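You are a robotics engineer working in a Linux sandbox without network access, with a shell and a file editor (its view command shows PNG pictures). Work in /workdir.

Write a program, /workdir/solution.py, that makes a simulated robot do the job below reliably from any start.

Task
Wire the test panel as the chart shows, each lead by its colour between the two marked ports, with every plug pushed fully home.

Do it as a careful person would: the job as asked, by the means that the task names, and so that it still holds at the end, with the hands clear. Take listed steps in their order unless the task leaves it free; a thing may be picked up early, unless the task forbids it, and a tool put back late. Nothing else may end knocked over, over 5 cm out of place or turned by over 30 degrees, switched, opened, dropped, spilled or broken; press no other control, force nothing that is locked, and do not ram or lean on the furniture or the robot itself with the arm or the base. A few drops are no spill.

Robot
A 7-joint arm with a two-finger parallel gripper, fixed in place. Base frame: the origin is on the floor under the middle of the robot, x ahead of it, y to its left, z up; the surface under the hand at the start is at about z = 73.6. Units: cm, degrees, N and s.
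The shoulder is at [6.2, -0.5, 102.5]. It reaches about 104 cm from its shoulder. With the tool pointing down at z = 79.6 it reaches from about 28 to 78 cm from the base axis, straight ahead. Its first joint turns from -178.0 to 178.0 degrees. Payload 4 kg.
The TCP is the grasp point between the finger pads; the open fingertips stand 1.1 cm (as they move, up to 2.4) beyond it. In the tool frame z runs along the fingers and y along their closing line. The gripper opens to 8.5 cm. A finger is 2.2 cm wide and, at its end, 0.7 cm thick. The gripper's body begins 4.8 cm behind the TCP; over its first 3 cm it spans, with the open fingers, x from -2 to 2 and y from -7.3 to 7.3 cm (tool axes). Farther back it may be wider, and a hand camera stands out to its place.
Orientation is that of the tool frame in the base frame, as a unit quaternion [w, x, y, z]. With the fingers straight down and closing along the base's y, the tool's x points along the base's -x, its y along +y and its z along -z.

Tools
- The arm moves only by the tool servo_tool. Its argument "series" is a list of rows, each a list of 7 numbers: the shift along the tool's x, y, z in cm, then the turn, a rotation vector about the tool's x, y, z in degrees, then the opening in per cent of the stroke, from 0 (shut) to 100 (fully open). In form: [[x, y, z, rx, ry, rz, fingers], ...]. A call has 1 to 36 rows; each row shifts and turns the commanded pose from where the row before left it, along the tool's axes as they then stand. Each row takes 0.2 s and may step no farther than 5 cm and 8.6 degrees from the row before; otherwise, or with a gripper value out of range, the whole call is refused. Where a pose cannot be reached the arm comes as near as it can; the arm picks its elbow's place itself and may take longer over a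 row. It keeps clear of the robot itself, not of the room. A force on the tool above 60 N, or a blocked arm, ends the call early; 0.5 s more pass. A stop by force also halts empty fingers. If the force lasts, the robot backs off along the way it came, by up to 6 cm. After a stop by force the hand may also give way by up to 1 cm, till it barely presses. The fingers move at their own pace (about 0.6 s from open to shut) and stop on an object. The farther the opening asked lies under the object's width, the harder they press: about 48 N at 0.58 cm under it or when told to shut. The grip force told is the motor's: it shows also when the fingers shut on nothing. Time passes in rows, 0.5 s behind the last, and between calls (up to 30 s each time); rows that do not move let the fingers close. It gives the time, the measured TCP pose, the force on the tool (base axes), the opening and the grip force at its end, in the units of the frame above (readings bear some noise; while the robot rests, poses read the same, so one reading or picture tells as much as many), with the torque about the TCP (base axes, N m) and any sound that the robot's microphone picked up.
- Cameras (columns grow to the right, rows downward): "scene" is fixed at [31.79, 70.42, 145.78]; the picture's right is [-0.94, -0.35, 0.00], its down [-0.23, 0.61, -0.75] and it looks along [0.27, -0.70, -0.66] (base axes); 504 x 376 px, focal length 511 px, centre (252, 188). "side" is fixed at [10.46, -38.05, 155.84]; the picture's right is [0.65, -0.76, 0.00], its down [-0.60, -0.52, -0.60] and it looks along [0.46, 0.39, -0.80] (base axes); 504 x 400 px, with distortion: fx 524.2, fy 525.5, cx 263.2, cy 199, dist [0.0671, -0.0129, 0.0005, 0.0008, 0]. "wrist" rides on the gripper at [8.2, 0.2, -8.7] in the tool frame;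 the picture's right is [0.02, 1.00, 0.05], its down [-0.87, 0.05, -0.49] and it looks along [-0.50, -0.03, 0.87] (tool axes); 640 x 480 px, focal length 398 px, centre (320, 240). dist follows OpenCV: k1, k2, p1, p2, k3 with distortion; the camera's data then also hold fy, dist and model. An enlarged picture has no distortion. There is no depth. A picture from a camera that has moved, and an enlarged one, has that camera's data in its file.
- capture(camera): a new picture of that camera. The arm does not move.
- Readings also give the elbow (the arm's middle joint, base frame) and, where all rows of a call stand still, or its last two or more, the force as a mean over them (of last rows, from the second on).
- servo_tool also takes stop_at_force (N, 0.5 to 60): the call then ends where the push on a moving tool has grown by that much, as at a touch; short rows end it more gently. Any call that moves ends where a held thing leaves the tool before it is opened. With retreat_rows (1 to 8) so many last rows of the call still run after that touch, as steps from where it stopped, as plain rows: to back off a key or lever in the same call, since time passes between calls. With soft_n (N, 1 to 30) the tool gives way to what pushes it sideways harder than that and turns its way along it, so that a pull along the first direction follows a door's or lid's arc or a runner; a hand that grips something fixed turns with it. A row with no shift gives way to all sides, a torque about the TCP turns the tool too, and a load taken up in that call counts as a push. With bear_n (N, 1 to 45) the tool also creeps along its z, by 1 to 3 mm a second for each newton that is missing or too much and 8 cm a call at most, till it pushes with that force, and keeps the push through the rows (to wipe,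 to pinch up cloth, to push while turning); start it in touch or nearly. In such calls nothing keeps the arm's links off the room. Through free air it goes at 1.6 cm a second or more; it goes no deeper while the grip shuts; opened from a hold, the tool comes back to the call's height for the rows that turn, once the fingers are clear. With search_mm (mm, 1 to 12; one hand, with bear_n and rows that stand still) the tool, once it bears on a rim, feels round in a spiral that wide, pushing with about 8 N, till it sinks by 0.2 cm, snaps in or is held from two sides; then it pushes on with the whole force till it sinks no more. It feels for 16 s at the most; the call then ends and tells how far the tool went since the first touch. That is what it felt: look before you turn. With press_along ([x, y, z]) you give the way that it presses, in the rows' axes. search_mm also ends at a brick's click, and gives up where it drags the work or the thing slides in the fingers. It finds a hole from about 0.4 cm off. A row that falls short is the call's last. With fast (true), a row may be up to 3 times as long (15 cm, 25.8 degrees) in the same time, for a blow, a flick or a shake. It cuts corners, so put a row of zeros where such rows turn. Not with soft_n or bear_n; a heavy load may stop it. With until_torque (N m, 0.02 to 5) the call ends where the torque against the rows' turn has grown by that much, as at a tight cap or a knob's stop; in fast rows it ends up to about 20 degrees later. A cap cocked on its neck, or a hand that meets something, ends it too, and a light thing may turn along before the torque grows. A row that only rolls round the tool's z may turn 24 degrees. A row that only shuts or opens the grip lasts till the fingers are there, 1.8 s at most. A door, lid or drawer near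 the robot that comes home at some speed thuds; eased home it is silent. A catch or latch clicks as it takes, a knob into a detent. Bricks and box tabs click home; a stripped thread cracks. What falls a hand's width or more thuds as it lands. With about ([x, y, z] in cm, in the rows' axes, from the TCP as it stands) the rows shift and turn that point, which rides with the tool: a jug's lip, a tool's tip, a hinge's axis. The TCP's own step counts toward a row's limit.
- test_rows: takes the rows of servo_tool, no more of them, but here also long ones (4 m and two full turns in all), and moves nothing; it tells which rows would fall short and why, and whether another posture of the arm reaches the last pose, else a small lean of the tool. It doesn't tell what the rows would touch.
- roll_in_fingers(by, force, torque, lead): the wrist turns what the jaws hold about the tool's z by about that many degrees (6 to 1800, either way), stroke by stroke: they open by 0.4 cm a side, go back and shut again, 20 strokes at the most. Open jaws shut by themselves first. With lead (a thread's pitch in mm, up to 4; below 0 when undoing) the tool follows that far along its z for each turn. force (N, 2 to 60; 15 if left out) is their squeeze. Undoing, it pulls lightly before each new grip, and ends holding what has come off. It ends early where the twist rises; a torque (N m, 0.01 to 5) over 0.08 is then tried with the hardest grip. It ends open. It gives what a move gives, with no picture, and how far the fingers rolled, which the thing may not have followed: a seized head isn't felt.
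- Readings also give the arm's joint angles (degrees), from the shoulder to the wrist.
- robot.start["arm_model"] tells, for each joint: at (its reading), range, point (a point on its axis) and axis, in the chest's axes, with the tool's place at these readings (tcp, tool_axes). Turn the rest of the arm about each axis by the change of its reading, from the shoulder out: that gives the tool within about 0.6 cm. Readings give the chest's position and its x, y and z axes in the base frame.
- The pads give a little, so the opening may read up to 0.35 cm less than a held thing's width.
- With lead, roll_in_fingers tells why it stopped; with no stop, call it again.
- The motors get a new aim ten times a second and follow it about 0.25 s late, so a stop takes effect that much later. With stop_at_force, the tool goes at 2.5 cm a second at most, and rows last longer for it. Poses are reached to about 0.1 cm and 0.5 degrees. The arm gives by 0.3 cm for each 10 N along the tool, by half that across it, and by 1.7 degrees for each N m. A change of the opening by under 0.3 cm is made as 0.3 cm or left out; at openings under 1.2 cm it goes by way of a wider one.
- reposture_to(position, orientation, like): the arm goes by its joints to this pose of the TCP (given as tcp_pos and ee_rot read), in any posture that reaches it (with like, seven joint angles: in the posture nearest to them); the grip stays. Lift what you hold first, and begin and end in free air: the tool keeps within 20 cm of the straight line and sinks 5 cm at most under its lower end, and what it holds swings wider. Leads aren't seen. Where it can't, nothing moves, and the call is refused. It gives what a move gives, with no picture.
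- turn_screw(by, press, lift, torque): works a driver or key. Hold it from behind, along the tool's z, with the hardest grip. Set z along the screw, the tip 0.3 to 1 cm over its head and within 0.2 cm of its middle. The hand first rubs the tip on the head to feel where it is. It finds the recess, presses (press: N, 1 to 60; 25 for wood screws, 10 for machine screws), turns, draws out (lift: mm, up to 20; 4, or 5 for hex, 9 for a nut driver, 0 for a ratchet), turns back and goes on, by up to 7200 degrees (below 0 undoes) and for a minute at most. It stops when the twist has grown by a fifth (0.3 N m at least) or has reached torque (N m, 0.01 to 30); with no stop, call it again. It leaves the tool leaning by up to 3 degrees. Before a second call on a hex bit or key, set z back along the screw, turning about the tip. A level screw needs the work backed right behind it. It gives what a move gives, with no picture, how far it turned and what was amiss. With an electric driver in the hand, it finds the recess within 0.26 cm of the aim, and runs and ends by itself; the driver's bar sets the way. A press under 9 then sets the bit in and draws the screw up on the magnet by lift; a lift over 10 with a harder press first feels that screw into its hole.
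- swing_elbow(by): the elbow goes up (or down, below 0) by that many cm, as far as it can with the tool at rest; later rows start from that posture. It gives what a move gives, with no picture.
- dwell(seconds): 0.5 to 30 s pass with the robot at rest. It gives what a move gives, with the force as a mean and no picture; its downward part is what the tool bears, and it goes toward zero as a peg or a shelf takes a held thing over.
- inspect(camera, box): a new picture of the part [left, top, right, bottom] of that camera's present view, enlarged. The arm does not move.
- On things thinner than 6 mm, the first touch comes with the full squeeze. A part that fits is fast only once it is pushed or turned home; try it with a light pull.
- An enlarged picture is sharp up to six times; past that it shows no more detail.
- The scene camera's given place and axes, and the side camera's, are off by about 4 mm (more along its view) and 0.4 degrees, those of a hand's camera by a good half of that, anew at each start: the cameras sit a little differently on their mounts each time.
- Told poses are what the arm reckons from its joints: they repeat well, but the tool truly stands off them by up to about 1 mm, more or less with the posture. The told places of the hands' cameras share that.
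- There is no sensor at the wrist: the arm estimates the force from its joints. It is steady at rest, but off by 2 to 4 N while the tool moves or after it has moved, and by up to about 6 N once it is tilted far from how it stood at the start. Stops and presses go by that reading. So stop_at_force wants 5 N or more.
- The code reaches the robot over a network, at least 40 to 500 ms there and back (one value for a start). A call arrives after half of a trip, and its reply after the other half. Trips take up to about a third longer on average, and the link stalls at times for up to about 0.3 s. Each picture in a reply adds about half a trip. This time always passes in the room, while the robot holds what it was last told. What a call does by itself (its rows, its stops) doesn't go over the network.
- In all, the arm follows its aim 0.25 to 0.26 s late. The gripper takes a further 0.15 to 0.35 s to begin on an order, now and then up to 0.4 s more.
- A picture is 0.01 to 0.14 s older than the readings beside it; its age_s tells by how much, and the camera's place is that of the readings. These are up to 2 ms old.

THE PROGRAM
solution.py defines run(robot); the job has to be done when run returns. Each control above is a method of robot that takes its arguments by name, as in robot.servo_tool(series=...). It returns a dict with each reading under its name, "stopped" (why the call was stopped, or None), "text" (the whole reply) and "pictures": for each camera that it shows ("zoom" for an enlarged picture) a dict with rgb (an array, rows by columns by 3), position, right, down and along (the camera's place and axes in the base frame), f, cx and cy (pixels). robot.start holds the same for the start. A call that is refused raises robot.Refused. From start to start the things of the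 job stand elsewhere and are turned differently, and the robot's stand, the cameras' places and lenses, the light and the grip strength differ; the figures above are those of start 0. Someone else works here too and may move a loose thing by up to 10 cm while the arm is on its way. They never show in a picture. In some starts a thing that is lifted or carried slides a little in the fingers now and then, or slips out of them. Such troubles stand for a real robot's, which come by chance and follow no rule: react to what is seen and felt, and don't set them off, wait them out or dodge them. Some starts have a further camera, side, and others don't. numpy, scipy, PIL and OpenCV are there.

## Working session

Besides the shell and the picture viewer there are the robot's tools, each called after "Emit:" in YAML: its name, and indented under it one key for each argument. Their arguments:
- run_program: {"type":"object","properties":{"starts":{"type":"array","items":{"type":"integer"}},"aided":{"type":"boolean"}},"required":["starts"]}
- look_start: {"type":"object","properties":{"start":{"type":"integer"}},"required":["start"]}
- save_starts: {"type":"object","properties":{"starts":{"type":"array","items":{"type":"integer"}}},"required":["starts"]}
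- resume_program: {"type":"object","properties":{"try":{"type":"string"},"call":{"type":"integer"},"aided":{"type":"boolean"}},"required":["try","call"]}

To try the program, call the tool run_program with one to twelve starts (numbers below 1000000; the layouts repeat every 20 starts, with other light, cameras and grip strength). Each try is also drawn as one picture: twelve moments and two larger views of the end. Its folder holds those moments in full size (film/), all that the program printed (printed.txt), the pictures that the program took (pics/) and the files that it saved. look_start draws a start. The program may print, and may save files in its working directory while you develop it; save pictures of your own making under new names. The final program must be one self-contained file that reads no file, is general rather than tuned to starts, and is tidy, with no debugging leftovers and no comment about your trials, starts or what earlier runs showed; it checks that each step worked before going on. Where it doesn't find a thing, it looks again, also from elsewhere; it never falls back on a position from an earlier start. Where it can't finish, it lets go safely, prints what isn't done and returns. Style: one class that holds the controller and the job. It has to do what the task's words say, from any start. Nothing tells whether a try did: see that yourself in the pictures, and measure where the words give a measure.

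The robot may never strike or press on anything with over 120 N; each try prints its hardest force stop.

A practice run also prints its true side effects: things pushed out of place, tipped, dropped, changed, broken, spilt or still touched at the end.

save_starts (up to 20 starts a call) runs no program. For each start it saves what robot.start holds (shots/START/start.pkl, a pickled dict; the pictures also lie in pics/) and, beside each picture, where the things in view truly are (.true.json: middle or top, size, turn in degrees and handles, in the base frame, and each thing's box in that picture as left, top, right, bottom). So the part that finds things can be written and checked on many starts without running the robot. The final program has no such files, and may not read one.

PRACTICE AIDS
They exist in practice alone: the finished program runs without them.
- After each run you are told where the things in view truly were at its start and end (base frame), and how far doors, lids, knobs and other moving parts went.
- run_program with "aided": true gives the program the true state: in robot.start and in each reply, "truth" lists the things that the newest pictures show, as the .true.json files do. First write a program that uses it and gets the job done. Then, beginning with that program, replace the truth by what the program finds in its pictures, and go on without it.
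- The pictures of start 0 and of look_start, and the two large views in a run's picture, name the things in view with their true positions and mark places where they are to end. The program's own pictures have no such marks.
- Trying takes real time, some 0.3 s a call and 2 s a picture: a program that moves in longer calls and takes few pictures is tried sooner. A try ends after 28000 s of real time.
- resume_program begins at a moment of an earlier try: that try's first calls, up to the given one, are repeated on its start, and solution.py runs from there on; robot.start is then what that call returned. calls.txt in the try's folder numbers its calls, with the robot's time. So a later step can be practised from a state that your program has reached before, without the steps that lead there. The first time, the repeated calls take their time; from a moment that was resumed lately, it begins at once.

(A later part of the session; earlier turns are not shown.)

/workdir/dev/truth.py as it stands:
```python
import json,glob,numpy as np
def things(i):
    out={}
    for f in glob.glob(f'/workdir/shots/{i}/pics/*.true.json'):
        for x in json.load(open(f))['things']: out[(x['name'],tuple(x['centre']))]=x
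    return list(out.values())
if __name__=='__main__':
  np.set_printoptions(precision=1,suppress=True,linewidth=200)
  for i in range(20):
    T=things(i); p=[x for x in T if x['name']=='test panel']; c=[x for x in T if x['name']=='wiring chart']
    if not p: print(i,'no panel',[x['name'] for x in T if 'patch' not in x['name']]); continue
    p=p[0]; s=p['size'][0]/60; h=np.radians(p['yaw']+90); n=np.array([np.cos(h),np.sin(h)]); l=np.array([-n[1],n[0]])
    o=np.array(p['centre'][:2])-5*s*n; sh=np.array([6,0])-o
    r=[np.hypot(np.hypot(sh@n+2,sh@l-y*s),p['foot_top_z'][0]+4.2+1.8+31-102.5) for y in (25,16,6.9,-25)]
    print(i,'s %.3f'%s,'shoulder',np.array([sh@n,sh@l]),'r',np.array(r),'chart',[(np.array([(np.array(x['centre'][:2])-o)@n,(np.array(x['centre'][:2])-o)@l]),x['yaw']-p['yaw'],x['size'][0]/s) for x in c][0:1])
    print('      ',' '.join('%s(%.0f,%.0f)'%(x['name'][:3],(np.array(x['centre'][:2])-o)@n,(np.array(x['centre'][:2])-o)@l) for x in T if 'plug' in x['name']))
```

```bash
cd /workdir; cat > dev/a_head.py <<'EOF'
"""Wires the test panel: reads the chart, then plugs each lead into its two ports."""
import itertools

import cv2
import numpy as np
from scipy import ndimage
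from scipy.optimize import least_squares
from scipy.spatial.transform import Rotation

UP = np.array([0.0, 0.0, 1.0])

# The panel at scale 1, in cm. Its frame: x into the front face, y to the left, z up from the table.
PORT_Y = np.array([25.0, 16.0, 6.9, 2.3, -2.3, -6.9, -16.0, -25.0])
PORT_Z = 4.0
BOXES = {"teal": (-10.0, 10.0, 8.5), "green": (-20.0, -12.0, 7.0), "orange": (-29.0, -21.0, 7.0)}
BOX_HUES = {"teal": (-0.86, 0.51), "green": (-0.36, -0.93), "orange": (0.55, -0.83)}

# A plug at scale 1, along its axis from the middle of its body towards the pin.
BODY_RADIUS = 0.65
BODY_HALF = 1.3


def unit(v):
    return v / np.linalg.norm(v, axis=-1, keepdims=True)


def wrap(degrees):
    return (degrees + 180.0) % 360.0 - 180.0


def bearing(v):
    return float(np.degrees(np.arctan2(v[1], v[0])))


def turn(axes, degrees):
    return Rotation.from_euler(axes, degrees, degrees=True).as_matrix()


def tool_axes(attitude):
    """Tool axes for (heading, roll, pitch). At zero the fingers point down, with the camera behind."""
    heading, roll, pitch = attitude
    return turn("ZXY", [heading, roll, -pitch]) @ np.diag([-1.0, 1.0, -1.0])


def project(view, points):
    """Pixels (centres at whole numbers) of points in the base frame."""
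    local = (np.asarray(points) - view["eye"]) @ view["axes"]
    return local[..., :2] / np.maximum(local[..., 2:], 1e-3) * view["f"] + view["centre"]


def rays(view, pixels):
    flat = (np.asarray(pixels, float) - view["centre"]) / view["f"]
    return unit(np.concatenate([flat, np.ones_like(flat[..., :1])], -1) @ view["axes"].T)


def on_plane(view, pixels, point, normal):
    ray = rays(view, pixels)
    return view["eye"] + ray * (((point - view["eye"]) @ normal) / (ray @ normal))[..., None]


def sample(image, pixels, outside=0.0):
    """The image's values at an array of pixels of any shape."""
    flat = np.asarray(pixels, np.float32).reshape(-1, 2)
    count = len(flat)
    flat = np.pad(flat, ((0, -count % 1024), (0, 0))).reshape(-1, 1024, 2)
    values = cv2.remap(image, flat, None, cv2.INTER_LINEAR, borderValue=(outside,) * 4)
    return values.reshape((-1,) + image.shape[2:])[:count].reshape(np.shape(pixels)[:-1] + image.shape[2:])


def ramp(x, low, high):
    return np.clip((x - low) / (high - low), 0.0, 1.0)


def log_colour(rgb, blur):
    """Logarithms of the colours, relative to the picture's prevailing colour."""
    logs = np.log(cv2.GaussianBlur(rgb.astype(np.float32), (0, 0), blur) + 8.0)
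    return logs - np.median(logs[::4, ::4].reshape(-1, 3), axis=0)


def peaks(score, floor, spacing):
    """Indices of the local maxima above the floor, best first."""
    found = np.argwhere((score >= ndimage.maximum_filter(score, spacing)) & (score > floor))
    return found[np.argsort(-score[tuple(found.T)])]


class PanelWiring:
    """The arm's controller and the wiring job."""

    def __init__(self, robot):
        self.robot = robot
        self.attitude = np.zeros(3)
        self.read(robot.start)
        self.opening = 8.5
        self.mount_error = np.zeros(6)
        self.origin = np.array([0.0, 0.0, 74.0])
        self.heading = bearing(self.tcp)
        self.scale = 1.02
        start = self.make_view(robot.start["pictures"]["wrist"])
        self.camera_place = (start["eye"] - self.tcp) @ self.axes
        self.camera_axes = self.axes.T @ start["axes"]
EOF
cat > dev/b_arm.py <<'EOF'

    # ------------------------------------------------------------------ the arm

    def read(self, reply):
        self.tcp = np.array(reply["tcp_pos"], float)
        self.axes = Rotation.from_quat(np.roll(reply["ee_rot"], -1)).as_matrix()
        self.force = np.array(reply["contact_force"], float)
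        self.gap = reply["finger_gap"]
        self.joints = np.array(reply["joint angles"], float)
        self.stopped = reply["stopped"]
        angles = Rotation.from_matrix(self.axes @ np.diag([-1.0, 1.0, -1.0])).as_euler("ZXY", degrees=True)
        self.attitude = self.attitude + wrap(angles * [1, 1, -1] - self.attitude)

    def servo(self, rows, **options):
        """Runs rows of shifts and turns; False if the robot stopped them."""
        series = [[*map(float, row), float(np.clip(self.opening / 0.085, 0, 100))] for row in rows]
        for first in range(0, len(series), 36):
            self.read(self.robot.servo_tool(series=series[first:first + 36], **options))
            if self.stopped:
                return False
        return True

    def rows_through(self, waypoints, step):
        rows, place, attitude = [], self.tcp, self.attitude
        for goal, goal_attitude in waypoints:
            shift, change = goal - place, np.asarray(goal_attitude, float) - attitude
            count = int(max(np.linalg.norm(shift) / step, np.abs(change).sum() / 8.0)) + 1
            for index in range(count):
                before, after = (tool_axes(attitude + change * (index + k) / count) for k in (0, 1))
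                spin = Rotation.from_matrix(before.T @ after).as_rotvec(degrees=True)
                rows.append([*(shift / count @ before), *spin])
            place, attitude = goal, attitude + change
        return rows

    def move(self, place, attitude=None, via=(), step=4.0, **options):
        goal = (np.asarray(place, float), self.attitude if attitude is None else attitude)
        return self.servo(self.rows_through([*via, goal], step), **options)

    def set_fingers(self, opening):
        self.opening = opening
        return self.servo(np.zeros((3, 6)))

    def take_posture(self):
        """Flips the wrist, so that its last joint can turn a plug half a turn either way."""
        azimuth = bearing(self.tcp)
        place = turn("z", azimuth) @ [48.0, 0.0, 0.0] + UP * (self.origin[2] + 30.0)
        self.attitude = np.array([azimuth, 0.0, 0.0])
        quaternion = np.roll(Rotation.from_matrix(tool_axes(self.attitude)).as_quat(), 1)
        like = [azimuth - 30.0, 25.0, -45.0, 88.0, -160.0, -78.0, -25.0]
        self.read(self.robot.reposture_to(position=place.tolist(), orientation=quaternion.tolist(), like=like))

    # ------------------------------------------------------------------ the cameras

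    def make_view(self, picture, on_hand=True):
        view = {"rgb": np.asarray(picture["rgb"]), "f": picture["f"],
                "centre": np.array([picture["cx"], picture["cy"]]) - 0.5,
                "eye": np.array(picture["position"], float),
                "axes": np.column_stack([picture[key] for key in ("right", "down", "along")])}
        if on_hand:
            view.update(told=(view["eye"], view["axes"]), tcp=self.tcp, tool=self.axes, gap=self.gap)
            view = self.corrected(view, self.mount_error)
        return view

    @staticmethod
    def corrected(view, error):
        """The view with the hand camera shifted and turned on its bracket."""
        eye, axes = view["told"]
        twist = Rotation.from_rotvec(view["tool"] @ error[3:], degrees=True).as_matrix()
        return dict(view, eye=eye + view["tool"] @ error[:3], axes=twist @ axes)

    def look(self):
        return self.make_view(self.robot.capture(camera="wrist")["pictures"]["wrist"])

    def look_at(self, target, attitude, distance):
        """Moves the hand camera so that the target lies a little off the fingers, and takes a picture."""
        aim = self.camera_place + distance * self.camera_axes @ unit(np.array([0.0, -0.1, 1.0]))
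        self.move(target - tool_axes(attitude) @ aim, attitude)
        return self.look()
EOF
cat > dev/c_panel.py <<'EOF'

    # ------------------------------------------------------------------ the panel

    def from_panel(self, points):
        return self.origin + self.scale * np.asarray(points, float) @ turn("z", self.heading).T

    def to_panel(self, points):
        return (points - self.origin) @ turn("z", self.heading) / self.scale

    def port(self, index):
        return self.from_panel([0.0, PORT_Y[index], PORT_Z])

    @staticmethod
    def box_colours(rgb):
        """How much each pixel looks like each of the coloured boxes."""
        logs = log_colour(rgb, 1.0)
        chroma = logs[..., [0, 2]] - logs[..., 1:2]
        strength = np.linalg.norm(chroma, axis=-1) + 1e-6
        return {name: ramp(strength, 0.15, 0.28) * ramp(chroma @ np.float32(hue) / strength, 0.85, 0.95)
                for name, hue in BOX_HUES.items()}

    def spot_panel(self, views):
        """Sets the panel's rough place from its coloured boxes; gives how well they match, up to 1."""
        points, owners = [], []
        for name, (right, left, top) in BOXES.items():
            for y in np.linspace(right + 1.2, left - 1.2, 5 if name == "teal" else 3):
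                points += [(0.0, y, 2.7), (0.0, y, top - 1.0), (3.0, y, top), (8.5, y, top), (-4.0, y, 0.0)]
                owners += [name] * 4 + [None]
        points += [(x, y, z) for x, z in ((0.0, 4.0), (4.0, 7.0)) for y in (14.0, 19.0, -34.0)]
        owners += [None] * 6
        weights = np.array([[1.0 if owner == name else -0.7 for name in BOXES] for owner in owners], np.float32)
        points = np.array(points) * self.scale
        maps = [cv2.GaussianBlur(np.dstack(list(self.box_colours(view["rgb"]).values())), (0, 0), 2.0)
                for view in views]

        def best_of(xs, ys, headings):
            origins = np.array([(x, y, self.origin[2]) for x in xs for y in ys if 40 < np.hypot(x, y) < 95])
            scores = np.zeros((len(headings), len(origins)))
            for row, heading in enumerate(headings):
                placed = origins[:, None] + points @ turn("z", heading).T
                for view, colours in zip(views, maps):
                    scores[row] += (sample(colours, project(view, placed)) * weights).sum((1, 2))
            row, column = np.unravel_index(scores.argmax(), scores.shape)
            return origins[column], float(headings[row]), scores.max() / (weights > 0).sum()

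        origin, heading, _ = best_of(np.arange(-10, 95, 2.5), np.arange(-90, 90, 2.5), np.arange(-100, 101, 8))
        near = np.arange(-3.0, 3.1, 0.5)
        self.origin, self.heading, match = best_of(origin[0] + near, origin[1] + near, heading + 2.5 * near)
        return match

    def port_marks(self, view, ys, zs, floor=0.55):
        """Pixels and places on the front face of all that looks like a port in that part of the face."""
        cell = 0.04
        y, z = np.meshgrid(np.arange(ys[0] - 0.8, ys[1] + 0.8, cell), np.arange(zs[0] - 0.8, zs[1] + 0.8, cell))
        face = self.from_panel(np.stack([np.zeros_like(y), y, z], -1))
        shade = sample(view["rgb"][..., :2].mean(-1, dtype=np.float32), project(view, face), np.nan)
        unseen = ndimage.maximum_filter(np.isnan(shade), 39)[19:-19, 19:-19]
        shade = np.nan_to_num(shade)
        radius = np.hypot(*np.mgrid[-19:20, -19:20]) * cell
        blur = max(0.8, 0.7 * np.linalg.norm(face.mean((0, 1)) - view["eye"]) / view["f"] / cell)
        scores = []
        for hole, paint in ((0.21, 0.35), (0.31, 0.25), (0.21, 1.1)):
            rings = np.select([radius < hole, radius < hole + 0.07, radius < 0.44, radius < 0.64],
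                              [0.0, 1.6, paint, 1.0], paint).astype(np.float32)
            scores.append(cv2.matchTemplate(shade, cv2.GaussianBlur(rings, (0, 0), blur), cv2.TM_CCOEFF_NORMED))
        score = np.where(unseen, 0.0, np.max(scores, axis=0))
        marks = []
        for row, column in peaks(score, floor, 21):
            if 0 < row < score.shape[0] - 1 and 0 < column < score.shape[1] - 1:
                lines = np.array([score[row, column - 1:column + 2], score[row - 1:row + 2, column]])
                offset = 0.5 * cell * (lines[:, 0] - lines[:, 2]) / (lines @ [1.0, -2.0, 1.0] - 1e-9)
                place = np.array([y[row + 19, column + 19], z[row + 19, column + 19]]) + offset
                marks.append({"place": place, "pixel": project(view, self.from_panel([0.0, *place])),
                              "score": score[row, column]})
        return marks

    def middle_ports(self, view):
        """Sightings of the row of four evenly spaced ports, for a panel that is known only roughly."""
        marks = self.port_marks(view, (-12.0, 12.0), (PORT_Z - 4.0, PORT_Z + 4.0))[:20]
        best, best_score = [], 0.0
        for row in itertools.combinations(sorted(marks, key=lambda mark: -mark["place"][0]), 4):
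            steps = -np.diff([mark["place"] for mark in row], axis=0)
            score = sum(mark["score"] for mark in row)
            if np.ptp(steps, axis=0).max() < 0.35 and np.abs(steps - [4.6, 0.0]).max() < 0.9 and score > best_score:
                best, best_score = row, score
        return [(view, index, mark["pixel"]) for index, mark in enumerate(best, 2)]

    def sight_ports(self, view, indices=range(8), slack=0.8):
        sightings = []
        for index in indices:
            marks = self.port_marks(view, PORT_Y[index] + np.array([-slack, slack]),
                                    (PORT_Z - slack, PORT_Z + slack), 0.7)
            if marks:
                sightings.append((view, index, marks[0]["pixel"]))
        return sightings

    def fit_panel(self, sightings, with_mount):
        """Fits the panel's place and size, and the camera's mounting error, to sighted ports."""
        first = np.r_[self.origin, self.heading, self.scale, self.mount_error]
        spread = np.r_[5.0, 5.0, 2.0, 10.0, 0.1, [0.3 if with_mount else 1e-3] * 6]

        def errors(values):
            self.origin, self.heading, self.scale, self.mount_error = values[:3], values[3], values[4], values[5:]
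            misses = [(project(self.corrected(view, self.mount_error), self.port(index)) - pixel)
                      * np.linalg.norm(self.port(index) - view["eye"]) / view["f"]
                      for view, index, pixel in sightings]
            return np.r_[np.ravel(misses) / 0.04, (values - first) / spread]

        fit = least_squares(errors, first, loss="soft_l1", x_scale=spread)
        return 0.04 * np.sqrt(np.mean(errors(fit.x)[:-len(first)] ** 2))

    def survey_panel(self):
        """Finds the ports from several sides, which also calibrates the hand camera."""
        middle = self.from_panel([0.0, 0.0, PORT_Z])
        views = [self.look_at(middle, (self.heading + swing, 0.0, 25.0), 30.0) for swing in (-15.0, 25.0)]
        sightings = [sighting for view in views for sighting in self.middle_ports(view)]
        if len(sightings) < 8 or self.fit_panel(sightings, False) > 0.3:
            return False
        for y, swing, roll, pitch, distance in ((15, 25, 0, 25, 26), (0, 75, -35, 0, 22), (0, 10, 0, 0, 20),
                                                (0, -60, 35, 0, 22), (-15, -5, 0, 25, 26), (0, 5, 0, 45, 24)):
            target = self.from_panel([0.0, y, PORT_Z])
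            views.append(self.look_at(target, (self.heading + swing, roll, pitch), distance))
        for slack in (1.0, 0.4):
            sightings = [sighting for view in views
                         for sighting in self.sight_ports(self.corrected(view, self.mount_error), slack=slack)]
            miss = self.fit_panel(sightings, True)
        self.sightings = sightings
        print('survey', len(sightings), miss, self.origin, self.heading, self.scale, self.mount_error)
        return miss < 0.12 and len({index for _, index, _ in sightings}) >= 6
EOF
cat > dev/dbg.py <<'EOF'


import pickle as _pk, time as _tm
np.set_printoptions(precision=3, suppress=True, linewidth=200)
class Dbg(PanelWiring):
    nv = 0
    truth = None
    def read(self, reply):
        PanelWiring.read(self, reply); self.reply = reply
        extra = [l for l in reply['text'].split('\n') if not l.startswith(('clock','tcp_pos','ee_rot','contact_f','torque','finger_gap','grip_f','joint','elbow','chest'))]
        print('  . t%.1f' % reply['clock'], self.tcp, self.attitude.round(1), 'F', self.force, 'gap', self.gap, reply['grip_force'], 'J', self.joints.round().astype(int), self.stopped or '', extra or '')
    def make_view(self, picture, on_hand=True):
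        v = PanelWiring.make_view(self, picture, on_hand); v['n'] = self.nv
        w = dict(v); w['png'] = cv2.imencode('.png', w.pop('rgb'))[1]
        w['state'] = {k: x for k, x in self.__dict__.items() if k in ('origin','heading','scale','mount_error','attitude','opening','plugged','wiring','table','finger_tip')}
        w['truth'] = self.robot.truth
        _pk.dump(w, open('v%03d.pkl' % self.nv, 'wb')); print('  view', self.nv, 'call', self.robot.calls); self.nv += 1
        return v
class Tap:
    def __init__(s, r): s.r = r; s.start = r.start; s.Refused = r.Refused; s.truth = r.start.get('truth'); s.calls = 0
    def __getattr__(s, k):
        f = getattr(s.r, k)
        def g(**kw):
            s.calls += 1
            o = f(**kw)
            if o.get('truth') and o.get('pictures'): s.truth = o['truth']
            return o
        return g
EOF
cat > dev/t1.py <<'EOF'
def run(robot):
    j = Dbg(Tap(robot))
    views=[j.make_view(p, k=='wrist') for k,p in robot.start['pictures'].items()]
    print('spot', j.spot_panel(views), j.origin, j.heading)
    j.take_posture()
    print(j.survey_panel())
    j.look_at(j.from_panel([22,-2,14]),(j.heading,0,40),48)
    for y in (-12,8):
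        j.look_at(j.from_panel([-18,y,0]),(j.heading,0,-15),38)
    print(' '*1500)
EOF
cat > dev/off.py <<'EOF'
import sys,pickle,glob,time,importlib.util,numpy as np,cv2,types
sys.path.insert(0,'/workdir/dev')
from truth import things
np.set_printoptions(precision=3,suppress=True,linewidth=200)
src=''.join(open(f).read() for f in sorted(glob.glob('/workdir/dev/[a-z]_*.py')))
open('/tmp/_m.py','w').write(src)
exec(compile(src,'/tmp/_m.py','exec'))
def job(i=0):
    r=types.SimpleNamespace(start=pickle.load(open(f'/workdir/shots/{i%20}/start.pkl','rb'))); return PanelWiring(r)
def load(f,j=None):
    v=pickle.load(open(f,'rb')); v['rgb']=cv2.imdecode(v.pop('png'),1)
    if j is not None:
        j.__dict__.update(v['state'])
        if 'tcp' in v: j.tcp,j.axes,j.gap=v['tcp'],v['tool'],v['gap']
    return v
def grid(ims,out,c=3,w=640,h=None):
    h=h or w*3//4; o=[]
    for im in ims:
        s=min(w/im.shape[1],h/im.shape[0]); im=cv2.resize(im,None,fx=s,fy=s,interpolation=cv2.INTER_AREA if s<1 else cv2.INTER_CUBIC)
        z=np.zeros((h,w,3),np.uint8); z[:min(h,im.shape[0]),:min(w,im.shape[1])]=im[:h,:w]; o.append(z)
    while len(o)%c: o.append(np.zeros_like(o[0]))
    cv2.imwrite(out,np.vstack([np.hstack(o[k:k+c]) for k in range(0,len(o),c)])[:,:,::-1])
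EOF
cat > /tmp/t.py <<'EOF'
from off import *
for i in range(20):
    j=job(i); P=j.robot.start['pictures']; out=[]
    for ks in (P.keys(),['scene','wrist']):
        t=time.time(); m=j.spot_panel([j.make_view(P[k],k=='wrist') for k in ks]); out.append('%.2f %s %.1f'%(m,j.origin[:2],j.heading))
    p=[x for x in things(i) if x['name']=='test panel']
    if p: p=p[0]; h=np.radians(p['yaw']+90); out.append(str((np.array(p['centre'][:2])-5*p['size'][0]/60*np.array([np.cos(h),np.sin(h)]),p['yaw']+90)))
    print(i,out,'%.1f'%(time.time()-t), (j.to_panel(np.array([6,0,0.]))*j.scale)[:2].round())
EOF
PYTHONPATH=dev python3 /tmp/t.py
```

```text
Traceback (most recent call last):
  File "/tmp/t.py", line 1, in <module>
    from off import *
  File "/workdir/dev/off.py", line 1, in <module>
    import sys,pickle,glob,time,importlib.util,numpy as np,cv2,types
ModuleNotFoundError: No module named 'cv2'
```

```bash
cd /workdir; echo $PYTHONPATH; cat > py <<'EOF'
#!/bin/bash
PYTHONPATH=$PYTHONPATH:/workdir/dev exec python3 "$@"
EOF
chmod +x py; ./py /tmp/t.py
```

```text
0 ['2.38 [69.5 11.5] -5.2', '1.67 [69.  11.5] -4.0', '(array([69.395, 11.747]), -6.0)'] 0.4 [-62. -16.]
1 ['2.04 [59. 40.] 13.2', '1.38 [59.  40.5] 12.0', '(array([60.18 , 38.983]), 11.0)'] 0.4 [-60. -29.]
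2 ['1.81 [71.  16.5] -10.8', '0.94 [70.5 16. ] -9.5'] 0.3 [-61. -26.]
3 ['2.10 [64.  36.5] 11.5', '1.39 [64.5 36. ] 11.5'] 0.3 [-65. -24.]
4 ['2.02 [69.5 25.5] 7.8', '1.24 [68.5 26.5] 9.5'] 0.3 [-66. -16.]
5 ['2.10 [66.  8.] -6.5', '1.46 [66.5  8.5] -7.8', '(array([66.89 ,  8.625]), -9.0)'] 0.3 [-59. -17.]
6 ['2.52 [68.  4.] -12.0', '1.81 [68.  4.] -12.0', '(array([67.336,  3.855]), -12.0)'] 0.3 [-60. -17.]
7 ['2.02 [69. 20.] 9.0', '1.62 [69. 20.] 9.0', '(array([69.86 , 20.164]), 8.0)'] 0.4 [-65. -10.]
8 ['2.21 [75.  2.] -10.8', '1.35 [74.   1.5] -8.2'] 0.3 [-67. -11.]
9 ['2.33 [70.5 19.5] -4.0', '1.69 [70.5 19. ] -4.0'] 0.4 [-63. -23.]
10 ['2.32 [73.  5.] -4.0', '1.71 [73.5  5. ] -5.2'] 0.3 [-67. -11.]
11 ['2.11 [ 47.5 -49.5] -58.8', '1.32 [ 48. -49.] -58.8', '(array([ 47.921, -50.506]), -60.0)'] 0.4 [-64. -10.]
12 ['2.20 [61.5 30. ] 5.2', '1.56 [61.5 30. ] 5.2', '(array([61.838, 31.336]), 6.0)'] 0.3 [-58. -25.]
13 ['1.45 [64.  30.5] 12.0', '0.92 [64.  30.5] 12.0'] 0.4 [-63. -18.]
14 ['2.25 [68.5 27. ] 5.2', '1.45 [68.5 26.5] 6.5', '(array([68.038, 27.725]), 4.0)'] 0.3 [-65. -19.]
15 ['2.42 [72.5  7.5] -1.5', '1.54 [73.   7.5] -2.8', '(array([72.182,  7.768]), -3.0)'] 0.4 [-67. -11.]
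16 ['2.26 [73.   7.5] -13.2', '1.58 [73.  7.] -13.2', '(array([72.883,  8.009]), -12.0)'] 0.3 [-64. -22.]
17 ['1.53 [70.  24.5] -5.2', '1.21 [69.5 23.5] -5.2', '(array([70.836, 21.385]), -7.0)'] 0.4 [-61. -29.]
18 ['2.08 [61.5 33.5] 17.0', '1.49 [61.5 33.5] 17.0'] 0.3 [-63. -16.]
19 ['1.97 [66.5 12. ] -5.8', '1.29 [66. 12.] -4.5'] 0.4 [-59. -17.]
```

```bash
cd /workdir; cat > mk <<'EOF'
#!/bin/bash
cd /workdir; cat dev/[a-z]_*.py dev/dbg.py dev/$1.py > solution.py; python3 -m py_compile solution.py; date
EOF
chmod +x mk; ./mk t1
```

```text
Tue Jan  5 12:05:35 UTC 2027
```

Emit:
run_program:
  starts: [0,17,9]
  aided: true

```text
start 0: the program ran to its end; ended at 43 s after 23 calls; force stops 0; side effects: none; picture: runs/005_start0/film.png
truly, at the start (base frame, cm): black patch lead middle [57.7, -6.9, 74.1]; black patch plug middle [51.7, 5.2, 74.3], turned 11.0 degrees; black patch plug middle [58.7, 5.1, 74.3], turned -21.0 degrees; white patch lead middle [54.5, -16.1, 74.0]; white patch plug middle [52.7, -6.0, 74.3], turned -166.0 degrees; white patch plug middle [61.5, -8.7, 74.3], turned 146.0 degrees; red patch lead middle [55.2, 14.8, 74.0]; red patch plug middle [46.7, 20.1, 74.3], turned -132.0 degrees; red patch plug middle [49.2, 21.6, 74.3], turned -130.0 degrees; blue patch lead middle [38.2, -9.6, 73.9]; blue patch plug middle [36.1, 6.1, 74.3], turned 171.0 degrees; blue patch plug middle [45.9, 1.9, 74.3], turned 173.0 degrees; test panel middle [74.6, 11.2, 78.1], turned -96.0 degrees; wiring chart middle [92.4, 5.3, 86.0], turned -100.0 degrees
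truly, at the end (base frame, cm): black patch lead middle [57.7, -6.9, 74.1]; black patch plug middle [51.7, 5.2, 74.3], turned 11.0 degrees; black patch plug middle [58.7, 5.1, 74.3], turned -21.0 degrees; white patch lead middle [54.5, -16.1, 74.0]; white patch plug middle [52.7, -6.0, 74.3], turned -166.0 degrees; white patch plug middle [61.5, -8.7, 74.3], turned 146.0 degrees; red patch lead middle [55.2, 14.8, 74.0]; red patch plug middle [46.7, 20.1, 74.3], turned -132.0 degrees; red patch plug middle [49.2, 21.6, 74.3], turned -130.0 degrees; blue patch lead middle [38.2, -9.6, 73.9]; blue patch plug middle [36.1, 6.1, 74.3], turned 171.0 degrees; blue patch plug middle [45.9, 1.9, 74.3], turned 173.0 degrees; test panel middle [74.6, 11.2, 78.1], turned -96.0 degrees
ew 8 call 11
  . t27.9 [62.76  9.75 87.89] [-65.7  35.3   0.1] F [-0.1  1.8  2. ] gap 8.53 0.1 J [ -14   34  -25  112 -152   -4  -96]  
  view 9 call 13
  . t31.8 [58.75 -1.58 90.92] [-11.4  -0.2  25. ] F [0.6 0.8 1.2] gap 8.53 0.0 J [ -25   30  -38  109 -128  -32  -58]  
  view 10 call 15
  . t34.7 [58.27 12.45 86.39] [-1.2  0.1 44.9] F [-1.4  0.1  2.1] gap 8.53 0.0 J [  -1   38  -32  127  -53  -42 -141]  
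  view 11 call 17
survey 43 0.023772561853403294 [68.579 11.792 73.713] -5.919836874608588 1.0462190125334525 [ 0.187  0.211  0.186 -0.048 -0.079 -0.131]
True
  . t38.2 [ 60.29  12.16 108.12] [-5.8  0.1 40.2] F [-1.4 -0.1  2.5] gap 8.53 0.1 J [ -14   16  -46  100 -129  -44  -64]  
  view 12 call 19
  . t40.6 [ 48.47   2.54 100.75] [ -6.    0.  -15.1] F [ 1.4 -0.1  0.2] gap 8.53 0.1 J [ -27   39  -54   76 -157  -93  -32]  
  view 13 call 21
  . t42.7 [ 50.59  23.3  100.42] [ -6.   -0.3 -15.1] F [ 1.   1.2 -1.4] gap 8.53 0.1 J [   2   47  -50   59 -157  -97  -50]  
  view 14 call 23

start 17: the program ran to its end; ended at 48 s after 23 calls; force stops 0; side effects: none; picture: runs/005_start17/film.png
truly, at the start (base frame, cm): black patch lead middle [56.3, -0.9, 73.6]; black patch plug middle [53.7, 12.6, 73.9], turned -179.0 degrees; black patch plug middle [57.7, 12.7, 73.9], turned -179.0 degrees; white patch lead middle [49.4, -12.0, 73.8]; white patch plug middle [52.7, -2.7, 73.9], turned 148.0 degrees; white patch plug middle [55.5, -5.3, 73.9], turned 146.0 degrees; red patch lead middle [55.1, 16.8, 73.8]; red patch plug middle [46.8, 18.7, 74.0], turned -114.0 degrees; red patch plug middle [45.6, 17.2, 73.9], turned -96.0 degrees; blue patch lead middle [43.6, -4.5, 73.6]; blue patch plug middle [40.6, 6.6, 73.9], turned -128.0 degrees; blue patch plug middle [40.9, 9.6, 73.9], turned -164.0 degrees; test panel middle [75.6, 20.8, 77.4], turned -97.0 degrees
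truly, at the end (base frame, cm): black patch lead middle [56.3, -0.9, 73.6]; black patch plug middle [53.7, 12.6, 73.9], turned -179.0 degrees; black patch plug middle [57.7, 12.7, 73.9], turned -179.0 degrees; white patch lead middle [49.4, -12.0, 73.8]; white patch plug middle [52.7, -2.7, 73.9], turned 148.0 degrees; white patch plug middle [55.5, -5.3, 73.9], turned 146.0 degrees; red patch lead middle [55.1, 16.8, 73.8]; red patch plug middle [46.8, 18.7, 74.0], turned -114.0 degrees; red patch plug middle [45.6, 17.2, 73.9], turned -96.0 degrees; blue patch lead middle [43.6, -4.5, 73.6]; blue patch plug middle [40.6, 6.6, 73.9], turned -128.0 degrees; blue patch plug middle [40.9, 9.6, 73.9], turned -164.0 degrees; test panel middle [75.6, 20.8, 77.4], turned -97.0 degrees
 view 8 call 11
  . t33.0 [62.86 18.26 85.94] [-66.6  35.   -0. ] F [1.5 1.1 1.6] gap 8.52 0.1 J [   9   35   -9  110 -152    0 -110]  
  view 9 call 13
  . t36.9 [60.02  7.25 90.36] [-11.7   0.1  25. ] F [ 1.6  0.3 -0.7] gap 8.52 0.0 J [  -7   31  -30  105 -130  -35  -67]  
  view 10 call 15
  . t39.2 [59.68 20.46 85.9 ] [-2.1 -0.3 45.4] F [ 2.1 -1.   0.6] gap 8.52 0.1 J [  21   38  -18  118  -66  -38 -140]  
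  view 11 call 17
survey 41 0.030401089058408274 [70.047 21.499 73.235] -6.826776068393561 0.9622452040996164 [-0.314  0.149 -0.051  0.037 -0.027  0.114]
True
  . t43.2 [ 60.1   18.42 108.22] [-6.6  0.3 39.7] F [1.6 0.  2.1] gap 8.52 0.0 J [   2   19  -38   95 -128  -50  -71]  
  view 12 call 19
  . t45.5 [ 52.44  10.16 101.06] [ -6.6  -0.  -14.8] F [-2.   0.2 -1.2] gap 8.52 0.1 J [ -11   42  -45   65 -160  -96  -35]  
  view 13 call 21
  . t48.2 [ 54.86  29.13 100.9 ] [ -7.   -0.1 -15. ] F [-0.9  0.9 -1.1] gap 8.52 0.1 J [  15   54  -42   38 -158 -106  -48]  
  view 14 call 23

start 9: the program ran to its end; ended at 55 s after 23 calls; force stops 0; side effects: none; picture: runs/005_start9/film.png
truly, at the start (base frame, cm): black patch lead middle [42.6, 1.5, 74.3]; black patch plug middle [43.2, 15.4, 74.6], turned 163.0 degrees; black patch plug middle [46.1, 12.5, 74.6], turned -149.0 degrees; white patch lead middle [63.9, 4.7, 74.4]; white patch plug middle [55.8, 8.7, 74.6], turned 34.0 degrees; white patch plug middle [59.7, 14.3, 74.6], turned -120.0 degrees; red patch lead middle [57.9, 26.8, 75.0]; red patch plug middle [48.3, 22.4, 74.6], turned -102.0 degrees; red patch plug middle [49.4, 30.3, 74.6], turned -76.0 degrees; blue patch lead middle [36.9, -2.5, 74.4]; blue patch plug middle [39.2, 11.0, 74.6], turned 167.0 degrees; blue patch plug middle [43.2, 10.4, 74.6], turned 168.0 degrees
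truly, at the end (base frame, cm): black patch lead middle [42.6, 1.5, 74.3]; black patch plug middle [43.2, 15.4, 74.6], turned 163.0 degrees; black patch plug middle [46.1, 12.5, 74.6], turned -149.0 degrees; white patch lead middle [63.9, 4.7, 74.4]; white patch plug middle [55.8, 8.7, 74.6], turned 34.0 degrees; white patch plug middle [59.7, 14.3, 74.6], turned -120.0 degrees; red patch lead middle [57.9, 26.8, 75.0]; red patch plug middle [48.3, 22.4, 74.6], turned -102.0 degrees; red patch plug middle [49.4, 30.3, 74.6], turned -76.0 degrees; blue patch lead middle [36.9, -2.5, 74.4]; blue patch plug middle [39.2, 11.0, 74.6], turned 167.0 degrees; blue patch plug middle [43.2, 10.4, 74.6], turned 168.0 degrees; test panel middle [76.4, 18.8, 78.4], turned -95.0 degrees; wiring chart middle [95.3, 22.0, 88.1], turned -93.0 degrees
ew 8 call 11
  . t36.8 [64.22 15.49 88.77] [-65.5  35.1   0.1] F [ 0.8 -2.   1.9] gap 8.53 0.0 J [  -3   34  -20  107 -153   -7 -102]  
  view 9 call 13
  . t41.3 [61.8   6.15 93.08] [-9.8  0.2 25.3] F [ 0.8 -1.   0.9] gap 8.53 0.0 J [ -15   32  -39  100 -130  -40  -61]  
  view 10 call 15
  . t44.4 [60.27 19.69 88.72] [-0.4 -0.2 44.8] F [ 0.1 -3.6  3. ] gap 8.53 0.0 J [  13   36  -26  117  -70  -38 -130]  
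  view 11 call 17
survey 44 0.018206631189909166 [70.322 19.358 73.874] -5.253602322619248 1.0270330656867601 [ 0.474  0.008 -0.571  0.229 -0.268 -0.096]
True
  . t48.6 [ 63.19  18.12 112.36] [-5.4  0.1 39.8] F [ 0.1 -1.9  1.8] gap 8.53 0.0 J [  -5   23  -49   85 -127  -57  -64]  
  view 12 call 19
  . t51.6 [ 54.11   8.64 101.91] [ -5.2   0.1 -14.7] F [-0.2  1.2  1.1] gap 8.53 0.0 J [ -14   46  -52   60 -154 -101  -35]  
  view 13 call 21
  . t54.4 [ 55.92  29.14 101.67] [ -5.2  -0.3 -15.1] F [ 0.9 -2.2 -0.9] gap 8.53 0.0 J [  16   58  -48   30 -151 -112  -46]  
  view 14 call 23
```

```bash
cd /workdir; for d in $(ls -d runs/* | tail -3); do echo $d; grep -v '^  view' $d/printed.txt | cut -c1-200 | grep -v '^ *$'; done
```

```text
runs/005_start0
  . t0.0 [ 54.2   -5.69 101.19] [-0.1  0.   0.1] F [0. 0. 0.] gap 8.53 0.1 J [  20   30   45   81  -21   78 -155]  
spot 2.3761417215520684 [69.5 11.5 74. ] -5.25
  . t10.8 [ 47.73  -5.05 103.97] [-5.8  0.1  0.2] F [ 0.   0.1 -0.7] gap 8.53 0.0 J [ -39   22  -47   88 -164  -77  -14]  
  . t12.9 [59.08 16.41 93.23] [-20.4  -0.1  24.7] F [ 0.2 -0.7  0.5] gap 8.53 0.0 J [   8   32  -30   95 -132  -50  -82]  
  . t15.0 [58.35  8.45 93.4 ] [20.  -0.3 25.1] F [-0.5  1.   1.5] gap 8.53 0.2 J [ -30   32  -53  106 -137  -34  -24]  
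  . t17.0 [62.19 25.12 90.87] [18.7 -0.1 24.8] F [-0.6 -0.2  1.7] gap 8.53 0.0 J [   1   40  -41   92 -130  -40  -45]  
  . t20.6 [61.64 13.45 87.06] [ 68.2 -35.    0.5] F [-0.8 -0.2  1.6] gap 8.53 0.1 J [  5  40 -33 106 -99 -46 -23]  
  . t24.2 [68.71 12.06 87.72] [ 3.7  0.1 -0.2] F [ 1.   0.3 -0.3] gap 8.53 0.0 J [  -3   58  -39   52 -147  -78  -23]  
  . t27.9 [62.76  9.75 87.89] [-65.7  35.3   0.1] F [-0.1  1.8  2. ] gap 8.53 0.1 J [ -14   34  -25  112 -152   -4  -96]  
  . t31.8 [58.75 -1.58 90.92] [-11.4  -0.2  25. ] F [0.6 0.8 1.2] gap 8.53 0.0 J [ -25   30  -38  109 -128  -32  -58]  
  . t34.7 [58.27 12.45 86.39] [-1.2  0.1 44.9] F [-1.4  0.1  2.1] gap 8.53 0.0 J [  -1   38  -32  127  -53  -42 -141]  
survey 43 0.023772561853403294 [68.579 11.792 73.713] -5.919836874608588 1.0462190125334525 [ 0.187  0.211  0.186 -0.048 -0.079 -0.131]
True
  . t38.2 [ 60.29  12.16 108.12] [-5.8  0.1 40.2] F [-1.4 -0.1  2.5] gap 8.53 0.1 J [ -14   16  -46  100 -129  -44  -64]  
  . t40.6 [ 48.47   2.54 100.75] [ -6.    0.  -15.1] F [ 1.4 -0.1  0.2] gap 8.53 0.1 J [ -27   39  -54   76 -157  -93  -32]  
  . t42.7 [ 50.59  23.3  100.42] [ -6.   -0.3 -15.1] F [ 1.   1.2 -1.4] gap 8.53 0.1 J [   2   47  -50   59 -157  -97  -50]  
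runs/005_start17
  . t0.0 [ 48.78  23.95 106.28] [0.1 0.  0. ] F [0. 0. 0.] gap 8.52 0.0 J [ 13  28 -28  70  12  85 141]  
spot 1.5305715907703747 [70.  24.5 74. ] -5.25
  . t16.2 [ 43.09  21.2  103.95] [25.9 -0.1  0.2] F [ 0.   1.  -1.2] gap 8.52 0.0 J [  -3   23  -48   86 -162  -78  -21]  
  . t18.6 [59.12 26.97 94.62] [-20.1  -0.1  24.6] F [-2.1 -0.4  0.3] gap 8.52 0.0 J [  25   36  -22   82 -138  -58  -82]  
  . t20.6 [60.02 19.37 94.61] [19.7  0.1 25.3] F [ 2.3 -0.9  1.1] gap 8.52 0.1 J [  -8   32  -41   98 -141  -36  -32]  
  . t22.4 [64.54 32.13 90.22] [18.2 -0.1 24.5] F [1.9 0.  1. ] gap 8.52 0.0 J [  13   45  -34   80 -135  -44  -44]  
  . t26.0 [64.42 23.58 87.32] [ 68.1 -35.5   0.2] F [-1.4 -1.3  0.5] gap 8.52 0.1 J [  20   46  -28   89 -109  -53  -17]  
  . t29.4 [70.77 20.33 86.96] [ 3.2  0.1 -0.3] F [-0.4  1.2 -1.6] gap 8.52 0.0 J [   8   65  -35   36 -149  -85  -25]  
  . t33.0 [62.86 18.26 85.94] [-66.6  35.   -0. ] F [1.5 1.1 1.6] gap 8.52 0.1 J [   9   35   -9  110 -152    0 -110]  
  . t36.9 [60.02  7.25 90.36] [-11.7   0.1  25. ] F [ 1.6  0.3 -0.7] gap 8.52 0.0 J [  -7   31  -30  105 -130  -35  -67]  
  . t39.2 [59.68 20.46 85.9 ] [-2.1 -0.3 45.4] F [ 2.1 -1.   0.6] gap 8.52 0.1 J [  21   38  -18  118  -66  -38 -140]  
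survey 41 0.030401089058408274 [70.047 21.499 73.235] -6.826776068393561 0.9622452040996164 [-0.314  0.149 -0.051  0.037 -0.027  0.114]
True
  . t43.2 [ 60.1   18.42 108.22] [-6.6  0.3 39.7] F [1.6 0.  2.1] gap 8.52 0.0 J [   2   19  -38   95 -128  -50  -71]  
  . t45.5 [ 52.44  10.16 101.06] [ -6.6  -0.  -14.8] F [-2.   0.2 -1.2] gap 8.52 0.1 J [ -11   42  -45   65 -160  -96  -35]  
  . t48.2 [ 54.86  29.13 100.9 ] [ -7.   -0.1 -15. ] F [-0.9  0.9 -1.1] gap 8.52 0.1 J [  15   54  -42   38 -158 -106  -48]  
runs/005_start9
  . t0.0 [ 49.89  -2.32 107.97] [0.1 0.  0. ] F [0. 0. 0.] gap 8.53 0.1 J [131 -46  82  81  47 102 141]  
spot 2.3263409354469995 [70.5 19.5 74. ] -4.0
  . t16.0 [ 47.98  -2.23 103.98] [-2.7  0.   0.3] F [ 0.7 -0.4  0.4] gap 8.53 0.1 J [ -36   22  -47   88 -164  -77  -15]  
  . t18.6 [60.98 23.01 95.72] [-18.6  -0.1  24.5] F [ 0.8 -2.9  1.4] gap 8.53 0.1 J [  15   36  -29   83 -135  -58  -78]  
  . t21.3 [61.13 16.07 95.98] [20.9 -0.1 25.1] F [-0.7 -1.7  1.8] gap 8.53 0.1 J [ -17   34  -50   96 -138  -41  -29]  
  . t23.9 [64.77 32.09 92.84] [19.6 -0.2 24.9] F [-1.7 -2.3  1.5] gap 8.53 0.1 J [   9   45  -41   78 -132  -48  -43]  
  . t28.2 [63.67 22.92 88.63] [ 69.5 -34.8   0.1] F [ 2.  -2.2  1.2] gap 8.53 0.0 J [  14   45  -35   91 -107  -56  -16]  
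  . t32.4 [71.9  19.72 89.04] [4.8 0.1 0. ] F [-0.1 -0.5 -0.2] gap 8.53 0.1 J [   8   66  -40   29 -144  -90  -22]  
  . t36.8 [64.22 15.49 88.77] [-65.5  35.1   0.1] F [ 0.8 -2.   1.9] gap 8.53 0.0 J [  -3   34  -20  107 -153   -7 -102]  
  . t41.3 [61.8   6.15 93.08] [-9.8  0.2 25.3] F [ 0.8 -1.   0.9] gap 8.53 0.0 J [ -15   32  -39  100 -130  -40  -61]  
  . t44.4 [60.27 19.69 88.72] [-0.4 -0.2 44.8] F [ 0.1 -3.6  3. ] gap 8.53 0.0 J [  13   36  -26  117  -70  -38 -130]  
survey 44 0.018206631189909166 [70.322 19.358 73.874] -5.253602322619248 1.0270330656867601 [ 0.474  0.008 -0.571  0.229 -0.268 -0.096]
True
  . t48.6 [ 63.19  18.12 112.36] [-5.4  0.1 39.8] F [ 0.1 -1.9  1.8] gap 8.53 0.0 J [  -5   23  -49   85 -127  -57  -64]  
  . t51.6 [ 54.11   8.64 101.91] [ -5.2   0.1 -14.7] F [-0.2  1.2  1.1] gap 8.53 0.0 J [ -14   46  -52   60 -154 -101  -35]  
  . t54.4 [ 55.92  29.14 101.67] [ -5.2  -0.3 -15.1] F [ 0.9 -2.2 -0.9] gap 8.53 0.0 J [  16   58  -48   30 -151 -112  -46]  
```

```bash
cd /workdir; python3 - <<'EOF'
s=open('dev/dbg.py').read()
s=s.replace("class Dbg(","_log=open('log.txt','w',buffering=1); _print=print\ndef print(*a): _print(*a,file=_log)\nclass Dbg(")
open('dev/dbg.py','w').write(s)
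s=open('dev/b_arm.py').read()
s+='''
    def enlarge(self, view, target, width):
        """An enlarged picture of what the hand camera sees round the target, that many cm wide."""
        rows, columns = view["rgb"].shape[:2]
        half = 0.5 * np.clip(width * view["f"] / np.linalg.norm(target - view["eye"]), columns / 5, columns)
        half = np.array([half, half * rows / columns])
        middle = np.clip(project(view, target), half, np.array([columns, rows]) - half)
        box = [int(round(edge)) for edge in (*(middle - half), *(middle + half))]
        return self.make_view(self.robot.inspect(camera="wrist", box=box)["pictures"]["zoom"])
'''
open('dev/b_arm.py','w').write(s)
EOF
cat > dev/t2.py <<'EOF'
def run(robot):
    if not robot.start.get('pictures') or 'tcp_pos' not in robot.start:
        o=dict(robot.dwell(seconds=0.5)); o['pictures']=robot.capture(camera='wrist')['pictures']
    else: o=robot.start
    tap=Tap(robot); tap.start=o
    j = Dbg(tap)
    j.origin=np.array([68.579,11.792,73.713]); j.heading=-5.92; j.scale=1.0462; j.mount_error=np.array([ 0.187,0.211,0.186,-0.048,-0.079,-0.131])
    s=j.scale
    for op in (1.35,2.8):
        j.opening=op
        j.move([43,10,77],(0,0,0)); j.servo(np.zeros((3,6)))
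        j.move([43,10,75],(0,0,0),step=0.1,stop_at_force=6)
        j.move([43,10,77])
    def go(p,a=None,**k):
        j.move(p,a,**k); j.move(p,a)
    def scene(): j.make_view(j.robot.capture(camera='scene')['pictures']['scene'],False)
    def do(c,h,idx,pin):
        d=turn('z',h)[:,0]; body=np.array(c)-d*(pin-1)/2*s
        g=body-0.45*d; g[2]=73.6+2.35+0.12
        j.opening=2.8
        j.move(g+UP*6,(h,0,0),via=[(j.tcp*[1,1,0]+UP*88,j.attitude)]); v=j.look()
        go(g+UP*1.5,(h,0,0)); j.move(g,(h,0,0),step=0.5); j.set_fingers(0); v=j.look()
        j.move(g+UP*8,step=1.5); v=j.look(); j.enlarge(v,j.tcp+j.axes@[-0.8,0,1.8],6)
        n=turn('z',j.heading)[:,0]; a=(j.heading,0,0)
        home=j.port(idx)-n*(1.3*s+0.45)+UP*(g[2]-73.6-0.65*s)
        j.move(home-n*5+UP*4,a,step=2); scene()
        go(home-n*(pin*s+1.0),a,step=1); v=j.look(); j.enlarge(v,j.tcp+j.axes@[-1.5,0,1.8],6)
        print('home',home,[ (i,(project(v,j.port(i))-px)) for _,i,px in j.sight_ports(v)])
        for k in range(14):
            j.servo([[-(0.9 if k==0 else 0.2),0,0,0,0,0],[0]*6,[0]*6])
            print('   rel',(j.tcp-home)@turn('z',j.heading),j.reply['torque'])
            if -j.force@n>38: break
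        v=j.look(); j.enlarge(v,j.tcp+j.axes@[-1.5,0,1.8],6)
        j.servo([[0.3,0,0,0,0,0]])
        j.set_fingers(2.8); j.move(j.tcp+UP*8,step=1.5); j.opening=8.5
        v=j.look_at(j.port(idx),(j.heading,0,-12),20); j.enlarge(v,j.port(idx)-n*1.5,7); print([ (i,(project(v,j.port(i))-px)) for _,i,px in j.sight_ports(v)])
        j.look_at(j.from_panel([-18,-5,0]),(j.heading,0,-10),38); scene()
    do([45.9,1.9,74.3],83,4,1.4)
EOF
./mk t2
```

```text
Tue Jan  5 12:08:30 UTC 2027
```

Emit:
resume_program:
  try: "runs/005_start0"
  call: 23
  aided: true

```text
start 0: the program ran to its end; ended at 104 s after 49 calls; force stops 0; side effects: none; picture: runs/006_start0/film.png
truly, at the start (base frame, cm): black patch lead middle [57.7, -6.9, 74.1]; black patch plug middle [51.7, 5.2, 74.3], turned 11.0 degrees; black patch plug middle [58.7, 5.1, 74.3], turned -21.0 degrees; white patch lead middle [54.5, -16.1, 74.0]; white patch plug middle [52.7, -6.0, 74.3], turned -166.0 degrees; white patch plug middle [61.5, -8.7, 74.3], turned 146.0 degrees; red patch lead middle [55.2, 14.8, 74.0]; red patch plug middle [46.7, 20.1, 74.3], turned -132.0 degrees; red patch plug middle [49.2, 21.6, 74.3], turned -130.0 degrees; blue patch lead middle [38.2, -9.6, 73.9]; blue patch plug middle [36.1, 6.1, 74.3], turned 171.0 degrees; blue patch plug middle [45.9, 1.9, 74.3], turned 173.0 degrees; test panel middle [74.6, 11.2, 78.1], turned -96.0 degrees; wiring chart middle [92.4, 5.3, 86.0], turned -100.0 degrees
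truly, at the end (base frame, cm): black patch lead middle [57.7, -6.9, 74.1]; black patch plug middle [51.7, 5.2, 74.3], turned 11.0 degrees; black patch plug middle [58.7, 5.1, 74.3], turned -21.0 degrees; white patch lead middle [54.5, -16.1, 74.1]; white patch plug middle [52.8, -6.0, 74.3], turned -167.0 degrees; white patch plug middle [61.5, -8.7, 74.3], turned 146.0 degrees; red patch lead middle [55.2, 14.8, 74.0]; red patch plug middle [46.7, 20.1, 74.3], turned -132.0 degrees; red patch plug middle [49.2, 21.6, 74.3], turned -130.0 degrees; blue patch lead middle [49.8, 0.0, 74.9]; blue patch plug middle [34.2, 8.0, 74.3], turned -158.0 degrees; blue patch plug middle [67.2, 9.6, 77.8], turned 85.0 degrees; test panel middle [74.7, 11.2, 78.1], turned -96.0 degrees
```

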